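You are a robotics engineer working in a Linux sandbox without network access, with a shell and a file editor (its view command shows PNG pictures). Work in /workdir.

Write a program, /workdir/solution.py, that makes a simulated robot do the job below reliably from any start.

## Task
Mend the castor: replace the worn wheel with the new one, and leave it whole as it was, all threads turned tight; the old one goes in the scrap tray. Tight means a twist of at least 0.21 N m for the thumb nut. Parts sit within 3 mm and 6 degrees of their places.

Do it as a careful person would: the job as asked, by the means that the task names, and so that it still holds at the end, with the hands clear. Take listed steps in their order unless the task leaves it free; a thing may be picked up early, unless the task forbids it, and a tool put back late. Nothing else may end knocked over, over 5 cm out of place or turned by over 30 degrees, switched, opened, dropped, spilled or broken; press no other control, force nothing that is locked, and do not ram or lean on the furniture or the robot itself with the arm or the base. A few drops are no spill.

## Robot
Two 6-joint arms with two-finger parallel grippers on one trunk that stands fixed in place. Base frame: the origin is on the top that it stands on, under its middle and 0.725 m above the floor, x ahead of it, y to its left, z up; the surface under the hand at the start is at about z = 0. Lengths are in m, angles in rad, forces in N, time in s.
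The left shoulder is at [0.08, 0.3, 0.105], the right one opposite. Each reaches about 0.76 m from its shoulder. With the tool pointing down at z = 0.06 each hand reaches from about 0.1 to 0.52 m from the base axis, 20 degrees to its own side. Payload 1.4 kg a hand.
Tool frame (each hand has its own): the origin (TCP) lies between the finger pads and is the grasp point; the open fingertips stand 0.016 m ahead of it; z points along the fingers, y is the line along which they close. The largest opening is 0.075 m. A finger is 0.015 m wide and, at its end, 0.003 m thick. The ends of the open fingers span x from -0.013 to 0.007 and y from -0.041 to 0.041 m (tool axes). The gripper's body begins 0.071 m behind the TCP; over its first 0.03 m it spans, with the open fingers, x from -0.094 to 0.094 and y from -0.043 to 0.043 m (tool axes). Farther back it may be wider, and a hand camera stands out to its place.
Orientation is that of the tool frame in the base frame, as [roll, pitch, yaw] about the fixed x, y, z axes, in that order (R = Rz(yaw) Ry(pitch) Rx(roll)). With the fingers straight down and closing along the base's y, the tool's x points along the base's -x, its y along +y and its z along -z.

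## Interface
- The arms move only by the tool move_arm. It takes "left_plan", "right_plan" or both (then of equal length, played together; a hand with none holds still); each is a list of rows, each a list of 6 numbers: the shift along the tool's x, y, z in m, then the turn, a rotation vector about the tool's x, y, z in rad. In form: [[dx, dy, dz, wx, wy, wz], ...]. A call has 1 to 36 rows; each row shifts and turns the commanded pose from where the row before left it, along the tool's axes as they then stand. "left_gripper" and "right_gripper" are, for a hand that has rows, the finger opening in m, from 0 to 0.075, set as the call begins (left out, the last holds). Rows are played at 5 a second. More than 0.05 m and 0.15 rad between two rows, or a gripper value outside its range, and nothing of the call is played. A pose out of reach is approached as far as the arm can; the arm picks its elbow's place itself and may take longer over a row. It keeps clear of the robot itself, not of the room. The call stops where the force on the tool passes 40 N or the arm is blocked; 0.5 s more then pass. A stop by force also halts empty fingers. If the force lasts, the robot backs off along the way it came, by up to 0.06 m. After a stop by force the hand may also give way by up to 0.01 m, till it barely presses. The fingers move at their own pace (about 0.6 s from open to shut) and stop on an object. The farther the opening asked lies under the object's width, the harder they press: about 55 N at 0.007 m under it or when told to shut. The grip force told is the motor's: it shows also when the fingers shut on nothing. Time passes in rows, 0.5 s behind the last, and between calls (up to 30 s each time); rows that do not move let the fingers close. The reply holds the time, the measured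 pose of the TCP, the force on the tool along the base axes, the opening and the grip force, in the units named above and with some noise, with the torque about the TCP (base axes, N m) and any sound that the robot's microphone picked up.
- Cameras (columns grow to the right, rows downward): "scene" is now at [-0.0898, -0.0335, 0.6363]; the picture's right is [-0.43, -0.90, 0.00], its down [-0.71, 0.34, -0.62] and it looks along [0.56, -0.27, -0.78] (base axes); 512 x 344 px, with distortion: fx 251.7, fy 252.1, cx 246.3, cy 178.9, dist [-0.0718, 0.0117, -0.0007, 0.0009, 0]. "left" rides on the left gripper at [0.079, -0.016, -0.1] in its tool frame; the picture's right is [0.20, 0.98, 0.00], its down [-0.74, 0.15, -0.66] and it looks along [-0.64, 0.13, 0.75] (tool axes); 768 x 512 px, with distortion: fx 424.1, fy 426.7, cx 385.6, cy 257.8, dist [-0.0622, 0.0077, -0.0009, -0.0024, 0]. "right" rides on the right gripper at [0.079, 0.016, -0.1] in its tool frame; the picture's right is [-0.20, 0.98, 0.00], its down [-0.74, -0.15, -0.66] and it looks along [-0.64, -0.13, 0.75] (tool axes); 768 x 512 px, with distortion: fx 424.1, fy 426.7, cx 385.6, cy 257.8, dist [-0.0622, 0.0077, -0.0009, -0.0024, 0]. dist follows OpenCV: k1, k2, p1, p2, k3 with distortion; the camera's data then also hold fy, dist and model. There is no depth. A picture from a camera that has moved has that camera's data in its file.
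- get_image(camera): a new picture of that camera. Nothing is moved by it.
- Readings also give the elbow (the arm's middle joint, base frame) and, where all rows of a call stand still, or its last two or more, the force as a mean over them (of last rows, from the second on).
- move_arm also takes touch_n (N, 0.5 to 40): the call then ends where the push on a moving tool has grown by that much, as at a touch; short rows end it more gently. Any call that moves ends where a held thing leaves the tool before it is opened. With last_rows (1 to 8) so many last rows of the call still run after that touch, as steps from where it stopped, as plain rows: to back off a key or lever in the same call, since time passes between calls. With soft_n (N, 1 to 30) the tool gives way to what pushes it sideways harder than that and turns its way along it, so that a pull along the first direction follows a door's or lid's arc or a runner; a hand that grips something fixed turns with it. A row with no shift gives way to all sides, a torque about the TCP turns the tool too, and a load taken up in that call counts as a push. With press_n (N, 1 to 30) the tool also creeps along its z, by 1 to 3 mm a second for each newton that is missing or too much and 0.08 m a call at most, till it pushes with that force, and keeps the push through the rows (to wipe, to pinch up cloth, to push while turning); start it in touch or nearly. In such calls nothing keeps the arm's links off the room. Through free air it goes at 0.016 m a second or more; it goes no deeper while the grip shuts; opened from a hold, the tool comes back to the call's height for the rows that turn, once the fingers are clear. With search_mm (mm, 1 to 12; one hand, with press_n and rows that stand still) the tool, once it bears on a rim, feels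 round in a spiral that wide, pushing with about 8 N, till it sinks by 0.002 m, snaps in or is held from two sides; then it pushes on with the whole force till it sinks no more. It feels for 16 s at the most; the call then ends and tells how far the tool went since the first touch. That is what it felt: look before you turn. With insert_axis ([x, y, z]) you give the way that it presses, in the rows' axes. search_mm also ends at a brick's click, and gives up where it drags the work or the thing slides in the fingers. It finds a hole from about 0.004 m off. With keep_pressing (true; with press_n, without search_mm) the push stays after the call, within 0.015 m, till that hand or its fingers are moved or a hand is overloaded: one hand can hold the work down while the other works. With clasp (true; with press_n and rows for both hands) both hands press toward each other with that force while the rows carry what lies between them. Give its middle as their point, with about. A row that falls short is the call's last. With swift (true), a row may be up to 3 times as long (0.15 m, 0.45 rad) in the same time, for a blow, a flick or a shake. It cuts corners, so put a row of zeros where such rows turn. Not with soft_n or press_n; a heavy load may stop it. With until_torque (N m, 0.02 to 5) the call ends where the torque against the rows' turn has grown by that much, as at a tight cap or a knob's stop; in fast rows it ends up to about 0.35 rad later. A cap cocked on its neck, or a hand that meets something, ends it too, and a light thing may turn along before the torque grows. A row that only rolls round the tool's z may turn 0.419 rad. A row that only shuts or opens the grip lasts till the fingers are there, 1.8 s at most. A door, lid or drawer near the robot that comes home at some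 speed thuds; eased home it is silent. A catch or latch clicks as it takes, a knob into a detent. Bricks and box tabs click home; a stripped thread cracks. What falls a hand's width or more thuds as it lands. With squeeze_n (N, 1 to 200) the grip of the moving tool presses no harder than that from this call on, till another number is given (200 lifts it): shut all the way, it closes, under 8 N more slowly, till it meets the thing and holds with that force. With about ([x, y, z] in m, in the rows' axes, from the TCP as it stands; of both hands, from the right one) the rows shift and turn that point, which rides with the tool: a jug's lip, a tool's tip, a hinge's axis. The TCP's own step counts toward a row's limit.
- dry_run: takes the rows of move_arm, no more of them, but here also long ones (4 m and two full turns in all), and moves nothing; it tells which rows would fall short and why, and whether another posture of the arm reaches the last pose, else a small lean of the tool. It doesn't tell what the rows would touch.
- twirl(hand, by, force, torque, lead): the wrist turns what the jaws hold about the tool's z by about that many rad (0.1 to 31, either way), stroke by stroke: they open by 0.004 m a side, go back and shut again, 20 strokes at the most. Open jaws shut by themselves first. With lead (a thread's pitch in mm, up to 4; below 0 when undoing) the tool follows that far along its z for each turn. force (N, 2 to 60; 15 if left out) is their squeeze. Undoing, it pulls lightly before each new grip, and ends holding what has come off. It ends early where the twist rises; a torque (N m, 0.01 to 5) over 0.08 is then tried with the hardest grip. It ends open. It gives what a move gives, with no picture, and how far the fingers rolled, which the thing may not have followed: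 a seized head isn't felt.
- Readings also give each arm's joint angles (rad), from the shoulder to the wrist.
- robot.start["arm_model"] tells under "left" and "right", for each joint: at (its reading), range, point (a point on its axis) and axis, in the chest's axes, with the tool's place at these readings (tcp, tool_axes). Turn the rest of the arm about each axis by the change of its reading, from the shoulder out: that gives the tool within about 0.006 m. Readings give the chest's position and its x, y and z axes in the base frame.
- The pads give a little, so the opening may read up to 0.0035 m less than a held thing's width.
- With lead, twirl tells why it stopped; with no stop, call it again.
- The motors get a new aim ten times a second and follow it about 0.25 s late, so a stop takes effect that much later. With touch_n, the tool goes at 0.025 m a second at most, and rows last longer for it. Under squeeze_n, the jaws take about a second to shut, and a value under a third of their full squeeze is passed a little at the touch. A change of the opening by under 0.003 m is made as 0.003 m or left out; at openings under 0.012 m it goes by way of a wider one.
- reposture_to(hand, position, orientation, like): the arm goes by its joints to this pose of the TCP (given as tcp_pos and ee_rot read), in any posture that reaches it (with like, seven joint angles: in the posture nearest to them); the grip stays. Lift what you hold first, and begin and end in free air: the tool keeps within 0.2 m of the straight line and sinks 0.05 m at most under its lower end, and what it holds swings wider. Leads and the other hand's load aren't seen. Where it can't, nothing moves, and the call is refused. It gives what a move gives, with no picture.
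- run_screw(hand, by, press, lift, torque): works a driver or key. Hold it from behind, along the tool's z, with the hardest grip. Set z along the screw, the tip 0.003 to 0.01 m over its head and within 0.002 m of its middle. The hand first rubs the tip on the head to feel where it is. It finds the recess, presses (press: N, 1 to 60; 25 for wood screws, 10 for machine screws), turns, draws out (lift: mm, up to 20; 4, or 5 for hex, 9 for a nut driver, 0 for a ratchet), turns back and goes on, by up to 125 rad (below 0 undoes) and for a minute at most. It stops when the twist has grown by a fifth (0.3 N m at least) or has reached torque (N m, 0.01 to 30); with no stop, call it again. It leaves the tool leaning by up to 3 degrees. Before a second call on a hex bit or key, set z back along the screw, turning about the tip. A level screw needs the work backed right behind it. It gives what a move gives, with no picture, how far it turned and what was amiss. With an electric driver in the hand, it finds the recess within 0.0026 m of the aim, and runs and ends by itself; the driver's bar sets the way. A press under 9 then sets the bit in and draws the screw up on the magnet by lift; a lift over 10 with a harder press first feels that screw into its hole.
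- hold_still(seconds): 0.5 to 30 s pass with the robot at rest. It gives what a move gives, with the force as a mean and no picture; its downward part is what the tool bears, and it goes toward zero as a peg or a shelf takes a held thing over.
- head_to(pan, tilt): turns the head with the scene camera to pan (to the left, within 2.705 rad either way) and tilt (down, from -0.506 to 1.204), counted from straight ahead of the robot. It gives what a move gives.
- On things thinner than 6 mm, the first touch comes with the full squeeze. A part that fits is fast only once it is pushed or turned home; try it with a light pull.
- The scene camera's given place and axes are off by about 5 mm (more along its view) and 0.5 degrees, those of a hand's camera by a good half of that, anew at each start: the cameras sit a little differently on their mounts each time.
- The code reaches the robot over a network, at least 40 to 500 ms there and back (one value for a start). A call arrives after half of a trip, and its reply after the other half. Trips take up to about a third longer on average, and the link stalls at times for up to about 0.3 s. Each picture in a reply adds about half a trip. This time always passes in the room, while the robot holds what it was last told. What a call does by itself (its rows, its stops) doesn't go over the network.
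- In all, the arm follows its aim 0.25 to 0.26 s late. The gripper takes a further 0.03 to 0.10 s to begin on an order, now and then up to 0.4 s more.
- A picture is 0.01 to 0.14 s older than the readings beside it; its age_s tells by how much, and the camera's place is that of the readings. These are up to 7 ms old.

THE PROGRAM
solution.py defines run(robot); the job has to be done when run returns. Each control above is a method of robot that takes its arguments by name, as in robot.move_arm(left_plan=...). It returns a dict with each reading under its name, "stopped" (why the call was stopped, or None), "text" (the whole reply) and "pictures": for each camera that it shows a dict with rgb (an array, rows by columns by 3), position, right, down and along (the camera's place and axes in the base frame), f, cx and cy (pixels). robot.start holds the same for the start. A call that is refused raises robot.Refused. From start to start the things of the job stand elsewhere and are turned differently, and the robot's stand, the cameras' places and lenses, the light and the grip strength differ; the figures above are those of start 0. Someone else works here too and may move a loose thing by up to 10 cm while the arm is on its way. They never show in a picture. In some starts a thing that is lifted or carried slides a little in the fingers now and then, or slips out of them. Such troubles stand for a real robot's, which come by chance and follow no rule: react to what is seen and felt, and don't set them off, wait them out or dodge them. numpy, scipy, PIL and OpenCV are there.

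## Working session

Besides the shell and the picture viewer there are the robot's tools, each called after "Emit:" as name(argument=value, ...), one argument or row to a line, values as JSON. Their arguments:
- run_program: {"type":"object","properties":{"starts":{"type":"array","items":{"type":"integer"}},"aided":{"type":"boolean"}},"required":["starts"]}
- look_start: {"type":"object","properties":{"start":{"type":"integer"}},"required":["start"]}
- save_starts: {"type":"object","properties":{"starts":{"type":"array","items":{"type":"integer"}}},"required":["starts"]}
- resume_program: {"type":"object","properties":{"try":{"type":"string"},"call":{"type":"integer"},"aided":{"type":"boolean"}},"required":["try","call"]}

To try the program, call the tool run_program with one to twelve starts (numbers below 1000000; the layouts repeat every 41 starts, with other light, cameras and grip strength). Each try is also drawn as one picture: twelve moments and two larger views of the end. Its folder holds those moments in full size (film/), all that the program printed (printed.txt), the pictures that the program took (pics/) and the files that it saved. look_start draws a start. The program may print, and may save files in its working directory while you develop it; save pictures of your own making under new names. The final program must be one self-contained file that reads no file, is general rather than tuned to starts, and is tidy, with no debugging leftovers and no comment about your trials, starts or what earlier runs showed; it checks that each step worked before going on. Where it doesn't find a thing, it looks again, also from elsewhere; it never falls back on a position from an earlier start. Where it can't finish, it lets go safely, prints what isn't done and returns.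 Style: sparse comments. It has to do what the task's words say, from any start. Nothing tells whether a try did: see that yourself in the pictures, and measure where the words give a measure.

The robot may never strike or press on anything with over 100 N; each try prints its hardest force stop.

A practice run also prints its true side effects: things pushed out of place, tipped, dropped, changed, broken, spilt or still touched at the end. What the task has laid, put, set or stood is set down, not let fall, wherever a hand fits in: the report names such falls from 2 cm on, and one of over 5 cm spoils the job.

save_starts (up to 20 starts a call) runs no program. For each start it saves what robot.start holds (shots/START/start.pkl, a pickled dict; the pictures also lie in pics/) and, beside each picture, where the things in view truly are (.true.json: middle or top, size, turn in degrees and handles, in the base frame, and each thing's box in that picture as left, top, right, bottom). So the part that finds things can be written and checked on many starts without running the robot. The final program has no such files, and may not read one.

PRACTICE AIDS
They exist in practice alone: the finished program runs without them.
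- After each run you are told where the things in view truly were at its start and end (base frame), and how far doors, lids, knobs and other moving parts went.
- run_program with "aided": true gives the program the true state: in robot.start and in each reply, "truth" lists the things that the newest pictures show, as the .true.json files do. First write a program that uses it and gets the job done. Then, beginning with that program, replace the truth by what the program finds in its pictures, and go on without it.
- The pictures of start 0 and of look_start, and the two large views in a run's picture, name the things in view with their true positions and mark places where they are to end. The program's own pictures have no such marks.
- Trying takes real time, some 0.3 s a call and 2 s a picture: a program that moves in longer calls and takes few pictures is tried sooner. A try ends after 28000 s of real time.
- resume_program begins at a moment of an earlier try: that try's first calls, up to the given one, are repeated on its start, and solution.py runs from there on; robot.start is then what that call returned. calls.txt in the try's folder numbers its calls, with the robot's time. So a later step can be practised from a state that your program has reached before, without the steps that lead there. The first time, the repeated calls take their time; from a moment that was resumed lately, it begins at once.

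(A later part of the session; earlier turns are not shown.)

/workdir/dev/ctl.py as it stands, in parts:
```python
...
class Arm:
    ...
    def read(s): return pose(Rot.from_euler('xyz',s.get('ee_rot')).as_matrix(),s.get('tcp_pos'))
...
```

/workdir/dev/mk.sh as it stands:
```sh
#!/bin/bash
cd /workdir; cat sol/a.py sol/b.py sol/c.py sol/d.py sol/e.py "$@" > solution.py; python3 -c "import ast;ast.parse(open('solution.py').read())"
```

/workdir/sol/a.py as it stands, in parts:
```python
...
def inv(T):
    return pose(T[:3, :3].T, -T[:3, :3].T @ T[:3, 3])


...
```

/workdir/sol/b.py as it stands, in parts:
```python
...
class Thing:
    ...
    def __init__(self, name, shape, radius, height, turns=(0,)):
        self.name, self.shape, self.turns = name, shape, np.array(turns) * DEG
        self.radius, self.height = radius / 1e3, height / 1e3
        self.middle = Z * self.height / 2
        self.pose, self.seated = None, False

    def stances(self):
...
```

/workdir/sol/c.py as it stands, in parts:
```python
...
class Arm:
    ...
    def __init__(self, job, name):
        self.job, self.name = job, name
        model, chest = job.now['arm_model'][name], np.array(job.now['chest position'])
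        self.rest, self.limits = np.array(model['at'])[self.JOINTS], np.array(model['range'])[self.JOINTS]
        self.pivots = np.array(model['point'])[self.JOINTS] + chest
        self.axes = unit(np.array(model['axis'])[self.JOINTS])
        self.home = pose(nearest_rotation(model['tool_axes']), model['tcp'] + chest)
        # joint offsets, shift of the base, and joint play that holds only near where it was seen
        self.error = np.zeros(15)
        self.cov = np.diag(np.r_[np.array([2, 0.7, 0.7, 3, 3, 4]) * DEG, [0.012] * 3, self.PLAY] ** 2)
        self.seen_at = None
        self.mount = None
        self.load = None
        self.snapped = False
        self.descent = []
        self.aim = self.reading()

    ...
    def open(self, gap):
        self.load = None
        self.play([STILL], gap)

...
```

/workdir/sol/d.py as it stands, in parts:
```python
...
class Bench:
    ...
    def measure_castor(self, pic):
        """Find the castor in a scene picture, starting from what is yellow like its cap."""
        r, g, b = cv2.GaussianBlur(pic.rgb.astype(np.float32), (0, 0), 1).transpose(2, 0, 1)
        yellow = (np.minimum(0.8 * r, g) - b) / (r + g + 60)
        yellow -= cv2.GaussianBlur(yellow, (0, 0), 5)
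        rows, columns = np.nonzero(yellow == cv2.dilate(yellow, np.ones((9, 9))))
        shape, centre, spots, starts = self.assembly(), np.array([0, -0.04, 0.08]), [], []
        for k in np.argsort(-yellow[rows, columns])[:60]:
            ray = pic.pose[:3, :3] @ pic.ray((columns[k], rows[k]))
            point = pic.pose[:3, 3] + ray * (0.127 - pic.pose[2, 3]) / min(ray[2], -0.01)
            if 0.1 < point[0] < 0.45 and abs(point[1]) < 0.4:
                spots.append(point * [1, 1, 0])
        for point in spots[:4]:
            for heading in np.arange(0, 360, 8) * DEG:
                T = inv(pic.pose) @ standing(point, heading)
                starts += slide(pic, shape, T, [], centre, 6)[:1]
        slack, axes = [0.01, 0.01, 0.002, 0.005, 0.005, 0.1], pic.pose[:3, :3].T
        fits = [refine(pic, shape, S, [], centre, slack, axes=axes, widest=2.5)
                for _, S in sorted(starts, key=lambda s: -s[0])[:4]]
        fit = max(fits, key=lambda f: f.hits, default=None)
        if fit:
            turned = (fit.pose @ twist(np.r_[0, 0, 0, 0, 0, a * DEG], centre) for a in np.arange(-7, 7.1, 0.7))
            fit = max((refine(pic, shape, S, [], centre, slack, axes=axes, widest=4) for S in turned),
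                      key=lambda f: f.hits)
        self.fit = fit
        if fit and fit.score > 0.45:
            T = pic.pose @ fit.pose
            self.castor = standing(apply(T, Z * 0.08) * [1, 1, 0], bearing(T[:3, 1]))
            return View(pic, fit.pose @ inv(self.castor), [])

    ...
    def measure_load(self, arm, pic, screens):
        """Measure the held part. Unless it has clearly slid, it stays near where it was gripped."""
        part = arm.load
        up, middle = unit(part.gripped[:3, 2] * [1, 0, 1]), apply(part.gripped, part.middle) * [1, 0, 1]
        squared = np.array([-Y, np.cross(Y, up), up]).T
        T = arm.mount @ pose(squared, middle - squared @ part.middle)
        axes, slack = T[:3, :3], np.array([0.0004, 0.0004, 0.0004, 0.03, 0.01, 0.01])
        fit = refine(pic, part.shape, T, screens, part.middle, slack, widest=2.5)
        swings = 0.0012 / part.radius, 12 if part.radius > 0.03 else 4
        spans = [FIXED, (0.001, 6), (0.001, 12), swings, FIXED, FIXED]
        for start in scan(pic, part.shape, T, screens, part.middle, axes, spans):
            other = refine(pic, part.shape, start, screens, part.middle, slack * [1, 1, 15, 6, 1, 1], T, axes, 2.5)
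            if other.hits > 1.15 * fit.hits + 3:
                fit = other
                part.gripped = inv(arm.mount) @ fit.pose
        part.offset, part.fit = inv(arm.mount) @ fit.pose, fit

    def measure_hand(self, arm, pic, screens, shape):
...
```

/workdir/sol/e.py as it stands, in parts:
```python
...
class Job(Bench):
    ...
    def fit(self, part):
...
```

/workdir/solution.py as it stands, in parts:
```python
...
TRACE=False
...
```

```bash
cd /workdir && sed -n 1,300p sol/e.py
```

```text
# ---------------------------------------------------------------- the job

HIGH = 0.148
SWING = 105
CLIMB = 0.00125 * 2 * SWING / 360
THREAD = 0.0072
TIGHT = 0.45
YAWS = 0, 30, -30, 60, -60, 72, -72, 90, -90


class Job(Bench):
    def __init__(self, robot):
        super().__init__(robot)
        self.nuts = self.rear_nut, self.axle_nut
        self.busy = None
        self.blocked, self.failed = [], []
        self.steps = [(self.remove, p) for p in (self.cap, self.axle_nut, self.rear_nut, self.plate, self.spacer)]
        self.steps += [(self.scrap, self.worn)]
        self.steps += [(self.fit, p) for p in (self.new, self.spacer, self.plate, *self.nuts, self.cap)]
        self.steps += [(self.check, self.worn)]

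    # ---- moving about

    def raised(self, arm, T):
        """This pose, high enough for the hand and its load to pass over the castor."""
        hang = 0.016
        if arm.load:
            hang = arm.load.tips + 0.016 + 0.15 * arm.load.radius
        return arm.leaning(moved(T, Z * max(0, HIGH + hang - T[2, 3])))

    def travel(self, arm, goal, gap=None):
        if self.busy not in (None, arm):
            self.rest(self.busy)
        self.busy, arm.descent, here = arm, [], arm.at()
        if apart(here[:3, 3], goal[:3, 3]) > 0.025 or abs(wrap(heading_of(goal) - heading_of(here))) > 0.5:
            top = self.raised(arm, here)
            if top[2, 3] > here[2, 3] + 0.004:
                low = moved(here, Z * min(0.03, top[2, 3] - here[2, 3]))
                arm.must(arm.go(arm.leaning(low), top, step=0.025))
            arm.must(arm.go(self.raised(arm, goal), gap=gap))
        arm.must(arm.go(goal, step=0.02, gap=gap))

    def rest(self, arm):
        shoulder = arm.pivots[0]
        self.busy = arm
        self.travel(arm, arm.overlook(shoulder * [1, 1.15, 0] + 0.16 * X, 0.17))
        self.busy = None

    def clear(self, arm, T, part, margin):
        """Whether the hand at this pose keeps off the robot, the leaflet, the board's edge and all things."""
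        hand = hand_points(part.gap)
        points, as_read = apply(T, hand), apply(arm.forward(arm.solve(T))[0], hand)
        return (apart(points, 0).min() > 0.07
                and all(apart(as_read, a.pivots[0]).min() > 0.076 + 2 * np.clip(margin, -0.003, 0.007)
                        for a in self.arms)
                and (apply(inv(self.castor), points) @ [1, 0, -0.36]).max() < 0.145
                and (self.on_board(points[points[:, 2] < 0.007]) < -margin).all()
                and not any(shape.holds(place, points, margin) for shape, place in self.obstacles(part)))

    # ---- finding

    def survey(self):
        for arm in self.arms:
            pic = Picture(self.robot.start['pictures'][arm.name])
            for _ in range(3):
                if self.measure_mount(arm, pic):
                    break
                self.rest(arm)
                pic = self.picture(arm.name)
            else:
                raise Trouble(f'the {arm.name} camera does not show the fingers')
        for arm in self.arms:
            self.rest(arm)
        for pan, down in ((0, 1.0), (-0.4, 1.0), (0.4, 1.0), (0, 0.7)):
            self.now = self.robot.head_to(pan=pan, tilt=down)
            view = self.measure_castor(self.picture('scene'))
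            if view:
                break
        else:
            raise Trouble('the castor was not found')
        self.search(view, self.new)
        self.search(view, self.tray)
        for arm, thing in ((self.left, self.new), (self.right, self.tray)):
            hidden = arm.at()[:3, 3]
            self.calibrate(arm)
            self.find(thing, hidden)

    def calibrate(self, arm):
        target = apply(self.castor, (0, -0.03, 0.08))
        target -= 0.03 * unit((target - arm.pivots[0]) * [1, 1, 0])
        good = 0
        for yaw, distance in ((0, 0.14), (-50, 0.12), (50, 0.12), (0, 0.11), (-25, 0.15), (25, 0.15)):
            self.travel(arm, arm.overlook(target, distance if good else max(distance, 0.14), yaw * DEG))
            self.look(arm)
            good += arm.fit.score > 0.5
            if good == 3:
                return
        raise Trouble(f'the {arm.name} camera does not show the castor')

    def inspect(self, point):
        """A view of this place on the table, from the nearer hand."""
        arm = next((a for a in self.arms if a.load), None)
        arm = arm or min(self.arms, key=lambda a: apart(a.pivots[0], point))
        out = (point - arm.pivots[0]) * [1, 1, 0]
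        target = arm.pivots[0] * [1, 1, 0] + unit(out) * np.clip(np.linalg.norm(out) - 0.03, 0.16, 0.45)
        self.travel(arm, self.raised(arm, arm.overlook(target, 0.18)))
        return self.look(arm)

    def find(self, thing, hint=None):
        """Look for a thing where it was last seen, then all over the bench."""
        if thing.pose is not None or hint is None:
            hint = (self.castor if thing.pose is None else thing.pose)[:3, 3]
        places = [apply(self.castor, (x, y, 0)) for x in (-0.13, 0.04) for y in np.linspace(-0.42, 0.42, 7)]
        places = [p for p in places if apart(p, 0) > 0.15]
        for place in [hint] * (thing.pose is not None) + sorted(places, key=lambda p: apart(p, hint)):
            view = self.inspect(place)
            if thing.pose is not None and self.locate(view, thing) and thing.fit.score > 0.55:
                return
            if self.search(view, thing) and self.locate(self.inspect(thing.pose[:3, 3]), thing):
                return
        thing.pose = None
        raise Trouble(f'the {thing.name} was not found')

    # ---- planning

    def seat(self, part, z=None):
        """The part's pose on its stud."""
        return self.castor @ pose(p=[*part.seat[:2], part.seat[2] + part.proud if z is None else z])

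    def serves(self, arm, part, P, offset, rise, margin, spare=0.03):
        """Whether the hand fits around the part at P and can lift it from there."""
        G = P @ inv(offset)
        if any(apart(G[:3, 3], F[:3, 3]) < 0.012 and np.abs(G - F).max() < 0.12 for F in self.failed):
            return False
        return arm.reaches(G, moved(G, Z * rise), margin=spare) and self.clear(arm, G, part, margin)

    def facing(self, arm, part, P, offset, rise, margin, spare=0.03, yaws=YAWS):
        """P, turned about its own axis as far as the part's symmetry lets it, to suit the hand. Else None."""
        ahead = arm.azimuth(P[:3, 3]) - bearing(P[:3, 1])
        turns = ahead + np.array(yaws) * DEG
        if part is self.plate:
            turns = sorted((0, np.pi), key=lambda turn: abs(wrap(turn - ahead)))
        poses = (P @ pose(rot(Z * turn)) for turn in turns)
        return next((Q for Q in poses if self.serves(arm, part, Q, offset, rise, margin, spare)), None)

    def on_stud(self, arm, part, offset, spare):
        rise = part.free + 0.004 - part.seat[2] - part.proud
        return self.facing(arm, part, self.seat(part), offset, rise, -0.004, spare, [0])

    def in_tray(self, arm, offset):
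        return self.facing(arm, self.worn, pose(p=self.tray.pose[:3, 3] + Z * 0.004), offset, 0.04, 0)

    def room(self, part, P, margin):
        """Whether the part can lie level and free at P."""
        points = apply(P, part.shape.edges[::4, :3])
        inside = self.on_board(points)
        return ((inside.min() > 0.012 or inside.max() < -0.02)
                and apart(points, self.tray.pose[:3, 3]).min() > self.tray.radius
                and all(apart(P[:3, 3], place) > 0.08 for place in self.blocked)
                and not any(shape.holds(place, points, margin) for shape, place in self.obstacles(part)))

    def parking(self, arm, part, offset):
        """A free place near the castor for a part that is held so. Else None."""
        spots = [self.ground(apply(self.castor, (x, y, 0))) for x in np.arange(-0.2, 0.1, 0.018)
                 for y in np.arange(-0.42, 0.43, 0.02)]
        spots = [p for p in spots if apart(p, 0) > 0.13 and apart(p, arm.pivots[0]) < 0.52
                 and min(apart(p, a.pivots[0]) for a in self.arms) > 0.19]
        home = self.seat(part)[:3, 3]
        for spot in sorted(spots, key=lambda p: apart(p, home) + 0.3 * apart(p, arm.pivots[0])):
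            for yaw in np.array([0, 30, -30, 60, -60]) * DEG:
                Q = standing(spot, arm.azimuth(spot) + yaw)
                if self.room(part, Q, 0.025) and self.serves(arm, part, Q, offset, 0.04, 0.014):
                    return Q

    def plan(self, part):
        """The arm, grip and pose to take a part by: with the least lean that serves both ends of its way.

        Failing that, a lying part is taken in any way, to be put down and gripped anew."""
        start, crowded = self.seat(part) if part.seated else part.pose, []
        demands = [(True, 0.007, 0.14), (True, 0.007, 0.04), (True, 0.002, 0.04), (False, 0.007, 0),
                   (False, 0.002, 0), (True, -0.002, 0.04), (False, -0.002, 0)]
        for direct, margin, spare in demands:
            for lean in np.arange(0, 40, 3) * DEG:
                for arm in sorted(self.arms, key=lambda a: apart(a.pivots[0], start[:3, 3])):
                    offset = part.hold(lean)
                    on_stud = self.on_stud(arm, part, offset, spare)
                    end = self.in_tray(arm, offset) if part is self.worn else on_stud
                    if arm in crowded or direct and end is None:
                        continue
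                    Q = on_stud if part.seated else self.facing(arm, part, start, offset, 0.035, margin)
                    if Q is None:
                        continue
                    to_park = not direct or part.seated and part is not self.worn
                    if to_park and self.parking(arm, part, offset) is None:
                        crowded.append(arm)
                    else:
                        return arm, offset, Q
        raise Trouble(f'no hand can get at the {part.name}')

    # ---- handling

    def alike(self, part, P, Q):
        """P, turned about its own axis as near to Q as the part's symmetry lets it."""
        turn = bearing((inv(P) @ Q)[:3, 0])
        return P @ pose(rot(Z * (np.round(turn / np.pi) * np.pi if part is self.plate else turn)))

    def pick(self, part):
        """Take hold of a part, on its stud or on the table."""
        self.failed = []
        for _ in range(6):
            arm, offset, Q = self.plan(part)
            hover = part.height - part.tips + 0.012
            self.travel(arm, arm.leaning(moved(Q @ inv(offset), Z * hover)), part.gap)
            for rise in (0.006, 0) if part.seated else (0.006, 0, None):
                view = self.look(arm)
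                if not part.seated:
                    if not self.locate(view, part):
                        self.trace(part, view)
                        break
                    if apart(Q[:3, 3], part.pose[:3, 3]) > 0.012:
                        break
                    Q = self.alike(part, part.pose, Q)
                if rise is not None and not arm.settle(moved(Q @ inv(offset), Z * rise), 0.001 + rise / 4):
                    self.failed.append(Q @ inv(offset))
                    break
            else:
                if not part.seated:
                    arm.grip(part, 6)
                if arm.grip(part, part.squeeze, -0.0002):
                    arm.load, part.pose, self.failed = part, None, []
                    part.offset = part.gripped = inv(arm.at()) @ Q
                    return arm
                arm.open(part.gap)
            if self.busy is arm:
                self.lift(arm, hover)
        raise Trouble(f'the {part.name} could not be gripped')

    def lift(self, arm, height):
        start = arm.at()
        rises = np.linspace(0, height, int(abs(height) / 0.012) + 2)[1:]
        arm.go(*(arm.leaning(moved(start, Z * rise)) for rise in rises), step=0.005)

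    def pull_off(self, arm):
        """Lift the held part off its stud. Tells whether it came off."""
        part = arm.load
        for _ in range(2):
            self.lift(arm, part.free + 0.012 - arm.holding()[2, 3])
            if arm.holding()[2, 3] > part.free + 0.003:
                part.proud = 0
                return True
        return False

    def take(self, part):
        """Pick a part up, and off its stud if it is on it."""
        arm = self.pick(part)
        seated, part.seated = part.seated, False
        self.look(arm)
        if not seated:
            self.lift(arm, 0.02)
        elif not self.pull_off(arm):
            raise Trouble(f'the {part.name} does not come off')
        return arm

    def lower(self, arm, P, low, step, steer=True):
        """Lower the held part along the upright through P. False if it bears before it is at low."""
        top = arm.holding()[2, 3]
        for z in np.linspace(top, low, max(1, round((top - low) / step)) + 1)[1:]:
            goal = arm.leaning(moved(P, Z * (z - P[2, 3])) @ inv(arm.load.offset))
            lag = (arm.aim - arm.reading())[:3, 3] + 0.3 * (arm.at() - goal)[:3, 3]
            stop = arm.go(moved(goal, steer * np.clip(lag, -0.005, 0.005) * [1, 1, 0]), step=0.004)
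            arm.descent.append(((arm.at() - goal)[2, 3], arm.sense('wrist_force')[2]))
            behind, push = arm.descent[-1] - np.median(arm.descent, axis=0)
            if TRACE: print('     z %.1f' % (z * 1e3), rel(self, arm.holding()[:3, 3]), arm.sense('wrist_force'), mm((arm.aim - arm.reading())[:3, 3]))
            if stop or behind > 0.006 or behind > 0.002 and push > 7:
                return False
        return True

    def let_go(self, arm):
        part = arm.load
        arm.go(moved(arm.at(), -0.0005 * Z))
        arm.open(part.gap)
        self.lift(arm, part.height - part.tips + 0.012)

    def set_down(self, arm, Q, hover=0.018):
        part = arm.load
        if Q is None:
            raise Trouble(f'there is no room to put the {part.name} down')
        self.blocked.append(Q[:3, 3])
        self.travel(arm, arm.leaning(moved(Q, Z * hover) @ inv(part.offset)))
        self.look(arm)
        self.lower(arm, Q, Q[2, 3] - 0.016, 0.0025)
        if arm.holding()[2, 3] > Q[2, 3] + 0.009:
            raise Trouble(f'the {part.name} came down on something')
        self.blocked.pop()
        part.pose = moved(Q, (arm.holding() - Q)[:3, 3] * [1, 1, 0])
        self.let_go(arm)
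        view = self.look(arm)
        if not self.locate(view, part):
            self.trace(part, view)
```

```bash
cd /workdir && sed -n 300,600p sol/e.py
```

```text
    def park(self, arm):
        self.set_down(arm, self.parking(arm, arm.load, arm.load.offset))

    def sidle(self, arm, P):
        """Look at the castor with the held wheel beside the axle, where it does not hide it."""
        out = (P[:3, 3] - arm.pivots[0]) * [1, 1, 0]
        beside = twist(np.r_[0, 0, 0, Z * 0.1 / np.linalg.norm(out)], arm.pivots[0]) @ moved(P, -0.04 * unit(out))
        arm.allow_for_sag()
        for z in (HIGH, 0.105):
            self.travel(arm, arm.leaning(moved(beside, Z * (z - P[2, 3])) @ inv(arm.load.offset)))
            self.look(arm)

    def thread_on(self, arm, low):
        """Bring the held part over its stud and lower it till it bears at this height.

        Where it bears too early, it is lifted and tried at the likeliest spot that is left."""
        part = arm.load
        P = self.on_stud(arm, part, part.offset, -0.01)
        if P is None:
            raise Trouble(f'the {part.name} sits badly in the fingers')
        if isinstance(part, Wheel):
            self.sidle(arm, P)
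        self.travel(arm, arm.leaning(moved(P, Z * (part.free + 0.015 - P[2, 3])) @ inv(part.offset)))
        self.look(arm)
        self.lower(arm, P, part.free + 0.004, 0.002)
        stages = [(part.free - 0.004, 0.0018, True), (part.entry + 0.005, 0.004, True),
                  (max(part.entry - 0.008, low - 0.002), 0.0018, True),
                  (low + 0.005, 0.006, False), (low - 0.012, 0.002, False)]
        spots = np.array([(x, y, 0) for x, y in product(np.linspace(-0.006, 0.006, 49), repeat=2)])
        odds, drift = (1 + (apart(spots, 0) / 0.002) ** 2) ** -2, 0
        for attempt in range(14):
            if attempt % 5 == 0:
                self.look(arm)
            spot = spots[odds.argmax()]
            Q = moved(P, spot - drift)
            for z, step, steer in stages:
                if z < arm.holding()[2, 3] - 0.001 and not self.lower(arm, Q, z, step, steer):
                    break
            borne = arm.holding()[:3, 3] - P[:3, 3] * [1, 1, 0]
            if borne[2] < low + 0.003:
                return
            catch = 0.0025 if borne[2] > part.entry + 0.015 else 0.001
            odds = odds * (1 - 0.95 * np.exp(-(apart(spots, borne) / catch) ** 4))
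            drift = np.clip(drift + 0.4 * (borne - spot) * [1, 1, 0], -0.0015, 0.0015)
            self.lift(arm, 0.012)
            self.lower(arm, moved(P, spots[odds.argmax()] - drift), borne[2] + 0.006, 0.002)
        raise Trouble(f'the {part.name} does not go on')

    def push_home(self, arm):
        """Press the held cap down on the axle till it snaps on."""
        P, rest = self.on_stud(arm, self.cap, self.cap.offset, -1), np.median(arm.descent, axis=0)[1]
        for z in np.arange(arm.holding()[2, 3] - 0.003, 0.085, -0.0015):
            stop = arm.go(arm.leaning(moved(P, Z * (z - P[2, 3])) @ inv(self.cap.offset)))
            if TRACE: print('     push %.1f' % (z * 1e3), rel(self, arm.holding()[:3, 3]), arm.sense('wrist_force'))
            if stop or arm.sense('wrist_force')[2] > min(rest + (16 if arm.snapped else 30), 36):
                break

    def standing_proud(self, arm, part):
        """By how much a part stands over its seat. None if it is not seen on its stud."""
        view, fits = self.look(arm), []
        screens = self.screens(view, part)
        for z in np.arange(part.seat[2], part.free, 0.004):
            fits.append(refine(view.pic, part.shape, view.T @ self.seat(part, z), screens, part.middle,
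                               [0.0005, 0.0005, 0.004, 0.01, 0.01, 0.01], axes=view.T[:3, :3], widest=4))
        fit = part.fit = max(fits, key=lambda f: f.merit)
        if fit.score > 0.45:
            return (inv(view.T) @ fit.pose)[2, 3] - part.seat[2]

    def confirm(self, arm, part, proud, tolerance):
        seen = self.standing_proud(arm, part)
        if seen is None or not -0.004 < seen - proud < tolerance:
            raise Trouble(f'the {part.name} is not in its place')

    # ---- threads

    def nut_grip(self, arm, nut, z, yaw):
        point = self.seat(nut, z)[:3, 3]
        return arm.leaning(standing(point, arm.azimuth(point) + yaw * DEG) @ inv(nut.hold(0)))

    def swing(self, arm, nut, end, pace, climb=0.0, **options):
        """Turn the hand about the nut's stud to this yaw, by pace a row, in degrees."""
        start = wrap(heading_of(arm.at()) - arm.azimuth(arm.at()[:3, 3])) / DEG
        z, shares = self.seat(nut)[2, 3], np.linspace(0, 1, int(abs(end - start) / pace) + 2)[1:]
        path = [self.nut_grip(arm, nut, z + climb * k, start + (end - start) * k) for k in shares]
        if pace > 8:
            return arm.go(*path, turn=0.44, swift=True, **options)
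        return arm.go(*path, turn=0.149, **options)

    def straddle(self, nut):
        """Bring the nearer hand down around a nut."""
        P = self.seat(nut)
        arm = min(self.arms, key=lambda a: apart(a.pivots[0], P[:3, 3]))
        self.travel(arm, self.nut_grip(arm, nut, P[2, 3] + 0.025, 0), nut.gap)
        for rise in (0.006, 0):
            self.look(arm)
            if not arm.settle(self.nut_grip(arm, nut, P[2, 3] + rise, 0), 0.001 + rise / 4):
                raise Trouble(f'the hand does not get down around the {nut.name}')
        return arm

    def regrip(self, arm, nut, yaw, squeeze):
        arm.must(self.swing(arm, nut, yaw, 21))
        if not arm.grip(nut, squeeze):
            raise Trouble(f'the fingers missed the {nut.name}')

    def unscrew(self, nut):
        arm = self.straddle(nut)
        for stroke in range(20):
            self.regrip(arm, nut, -SWING, 45 if nut.proud < 2 * CLIMB else nut.squeeze)
            arm.must(self.swing(arm, nut, SWING, 15 if stroke else 8, CLIMB))
            nut.proud, free = min(nut.proud + CLIMB, THREAD), False
            if nut.proud >= THREAD:
                before = arm.at()[2, 3]
                arm.go(self.nut_grip(arm, nut, self.seat(nut)[2, 3] + 0.005, SWING), step=0.002)
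                free = arm.at()[2, 3] - before > 0.0025
                if TRACE: state(arm, 'test %d %.1f' % (stroke, (arm.at()[2, 3] - before) * 1e3))
                arm.go(self.nut_grip(arm, nut, self.seat(nut)[2, 3], SWING), step=0.002)
            arm.open(nut.width + 0.012)
            if free:
                self.swing(arm, nut, 0, 21)
                return
        raise Trouble(f'the {nut.name} does not come loose')

    def screw(self, nut):
        arm = self.straddle(nut)
        for stroke in range(20):
            self.regrip(arm, nut, SWING, nut.squeeze)
            press = 0.002 if stroke < 2 else 0
            nut.proud -= press
            snug = self.swing(arm, nut, -SWING, 8, -CLIMB, until_torque=0.2)
            nut.proud = max(0, nut.proud + press - CLIMB)
            arm.open(nut.width + 0.012)
            if snug and self.tighten(arm, nut):
                nut.proud = 0
                self.swing(arm, nut, 0, 21)
                self.lift(arm, 0.025)
                return self.confirm(arm, nut, 0, 0.0015)
        raise Trouble(f'the {nut.name} does not get tight')

    def tighten(self, arm, nut):
        self.regrip(arm, nut, 45, 50)
        stop = self.swing(arm, nut, -45, 2.6, until_torque=TIGHT)
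        if TRACE: state(arm, 'tight yaw %.1f' % yaw(arm))
        arm.open(nut.width + 0.012)
        return bool(stop) and 'torque' in stop

    # ---- the steps

    def remove(self, part):
        if part in self.nuts and part.seated:
            self.unscrew(part)
        if part.seated or part.pose[2, 3] > 0.02:
            self.park(self.take(part))

    def scrapped(self):
        P = self.worn.pose
        return P is not None and apart(P[:3, 3], self.tray.pose[:3, 3]) < 0.03 and tilt(P) < 7 * DEG

    def scrap(self, wheel):
        self.find(self.tray)
        if not self.scrapped():
            arm = self.take(wheel)
            self.set_down(arm, self.in_tray(arm, wheel.offset), 0.035)
        if not self.scrapped():
            raise Trouble('the worn wheel does not lie in the scrap tray')

    def check(self, wheel):
        self.find(wheel)
        self.scrap(wheel)

    def mount(self, arm):
        part = arm.load
        proud = THREAD if part in self.nuts else 0
        arm.snapped = False
        self.thread_on(arm, part.seat[2] + (0.002 if part is self.cap else proud))
        if part is self.cap:
            self.push_home(arm)
        part.seated, part.proud = True, proud
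        self.let_go(arm)
        self.confirm(arm, part, proud, 0.0005 if part is self.cap and not arm.snapped else 0.002)

    def fit(self, part):
        if not part.seated or part is self.cap or part.proud > 0.002 + THREAD * (part in self.nuts):
            arm = self.take(part)
            if self.on_stud(arm, part, part.offset, -0.01) is None:
                self.park(arm)
                arm = self.take(part)
            self.mount(arm)
        if part in self.nuts:
            self.screw(part)

    # ---- when something goes wrong

    def trace(self, part, view=None):
        """Find out where a lying part has got to."""
        if view is None or not self.search(view, part):
            self.find(part)

    def put_aside(self, arm):
        """Park the held part, or leave it on its stud if it sticks there."""
        part, P = arm.load, arm.holding()
        if apart(P[:3, 3], self.seat(part)[:3, 3]) < 0.008 and P[2, 3] < part.free and not self.pull_off(arm):
            part.seated, part.proud = True, max(0, arm.holding()[2, 3] - part.seat[2])
            return self.let_go(arm)
        part.seated, part.proud = False, 0
        if part is self.worn and not self.new.seated and self.on_stud(arm, part, part.offset, 0) is not None:
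            self.mount(arm)
        else:
            self.park(arm)

    def recover(self, part):
        """Get back to an empty hand and a known place of the part."""
        arm = self.busy or self.right
        if arm.load and not arm.lost():
            try:
                return self.put_aside(arm)
            except Slipped as trouble:
                print(f'{trouble}.')
        if arm.load:
            part.pose = standing(self.ground(arm.holding()[:3, 3]), 0)
        arm.open(max(part.gap, arm.sense('finger_gap')))
        self.lift(arm, 0.03)
        point = self.seat(part, 0.11)[:3, 3]
        self.travel(arm, self.raised(arm, arm.overlook(point, 0.07)))
        part.seated = False
        proud = self.standing_proud(arm, part)
        if proud is not None and not self.taken_by_other(part):
            part.seated, part.proud, part.pose = True, max(0, proud), None
        else:
            part.proud = 0
            self.find(part)

    def taken_by_other(self, part):
        return any(p.seated and p is not part and (p.seat == part.seat).all() for p in self.parts)

    def persist(self, step, part):
        failed = False
        for _ in range(8):
            try:
                if failed:
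                    self.recover(part)
                return step(part)
            except (Trouble, self.robot.Refused) as trouble:
                print(f'Trying again: {trouble}.')
                failed = True
        raise Trouble(f'the {part.name} failed too often')

    def mend(self):
        self.survey()
        while self.steps:
            self.persist(*self.steps[0])
            del self.steps[0]

    def withdraw(self):
        for arm in self.arms:
            try:
                if arm.load and not arm.lost():
                    self.put_aside(arm)
                elif self.busy is arm:
                    arm.open(0.075)
                self.rest(arm)
            except (Trouble, self.robot.Refused) as trouble:
                print(f'The {arm.name} arm stays where it is: {trouble}.')


def run(robot):
    job = Job(robot)
    try:
        job.mend()
        print('The castor has its new wheel, and the worn one is in the scrap tray.')
    except (Trouble, robot.Refused) as trouble:
        left = ', '.join(f'{step.__name__} the {part.name}' for step, part in job.steps)
        print(f'Stopped: {trouble}. Not done: {left}.')
    job.withdraw()
```

```bash
cd /workdir && cp -r sol sol_v4 && python3 - <<'E'
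import re
def sub(f,a,b,n=1):
    s=open(f).read(); assert s.count(a)>=1,(f,a); open(f,'w').write(s.replace(a,b))
sub('sol/d.py',"        self.fit = fit\n        if fit and fit.score > 0.45:","        if fit and fit.score > 0.45:")
sub('sol/d.py',"        part.offset, part.fit = inv(arm.mount) @ fit.pose, fit\n","        part.offset = inv(arm.mount) @ fit.pose\n        part.fit = fit  # DEV\n")
sub('sol/e.py',"        fit = part.fit = max(fits, key=lambda f: f.merit)\n","        fit = max(fits, key=lambda f: f.merit)\n        part.fit = fit  # DEV\n")
sub('sol/b.py',"        self.pose, self.seated = None, False\n","        self.pose, self.fit, self.seated = None, None, False\n")
sub('sol/c.py',"        self.mount = None\n","        self.mount = self.fit = None\n")
sub('sol/e.py',"(self.fit, p)","(self.install, p)")
sub('sol/e.py',"    def fit(self, part):","    def install(self, part):")
E
cat > dev/clean.sh <<'E'
#!/bin/bash
cd /workdir; cat sol/a.py sol/b.py sol/c.py sol/d.py sol/e.py | grep -v -e 'if TRACE:' -e '# DEV$' > solution.py; python3 -m pyflakes solution.py 2>/dev/null; python3 -c "import ast;ast.parse(open('solution.py').read())"; awk 'length>115{print FILENAME": "FNR": "length}' solution.py; wc -l solution.py
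E
chmod +x dev/clean.sh; dev/clean.sh; grep -n "TRACE\|DEV" solution.py; cat dev/ev.sh; cat dev/e17.py
```

```text
1493 solution.py
#!/bin/bash
for d in /workdir/runs/$(printf %03d $1)_*; do echo "== ${d##*/} taps $(awk '/^STEP/{s=$2} /lower False/{n[s]++} END{for(k=6;k<12;k++) printf "%d ",n[k]}' $d/log.txt)"; grep -nE "^(Trying|Stopped|Traceback)|NOT FOUND|GRIP|slipped|reach" $d/log.txt | cut -c1-130 | head -${2:-12}; done
python3 /workdir/dev/slides.py $1

def run(robot):
    j=Job(robot); j.survey(); rng=np.random.default_rng(int(abs(j.castor[0,3])*1e7))
    for k,part in enumerate((j.cap,j.axle_nut,j.rear_nut,j.plate,j.spacer,j.worn)):
        try:
            if part in j.nuts: j.unscrew(part)
            arm=j.take(part); n=rng.integers(0,3)
            if n: arm.go(j.raised(arm,arm.at()))
            a=rng.uniform(0,6.28); d=(0.002,0.006,0.03)[n]
            arm.go(arm.leaning(moved(arm.at(),rot(Z*a)@X*d)))
            at=rel(j,arm.holding()[:3,3]); w=arm.sense('finger_gap'); arm.load=None
            arm.play([STILL],w+.004); arm.play([STILL]*3,part.gap)
            j.lift(arm,.03); j.travel(arm,j.raised(arm,arm.overlook(j.seat(part,.11)[:3,3],.07)))
            save(j,'d%d'%k); j.look(arm)
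            key=part.name.split()[-1] if part is not j.worn else 'worn'
            print('@',part.name,n,at,[(mm(np.array(t['centre'])-D.axle(j)).astype(int).tolist(),t.get('tilt')) for t in D.truth if key in t['name'] and 'centre' in t],'L%d'%(D.n-1))
            j.travel(arm,j.raised(arm,arm.overlook(apply(j.castor,(-.06,-.04,0)),.2))); j.look(arm)
            print('@    ',[(mm(np.array(t['centre'])-D.axle(j)).astype(int).tolist(),t.get('tilt')) for t in D.truth if key in t['name'] and 'centre' in t])
            if part in (j.plate,j.spacer):
                j.recover(part); j.remove(part)
        except Trouble as t:
            print('@ trouble',part.name,t)
            if part in (j.plate,j.spacer): break
```

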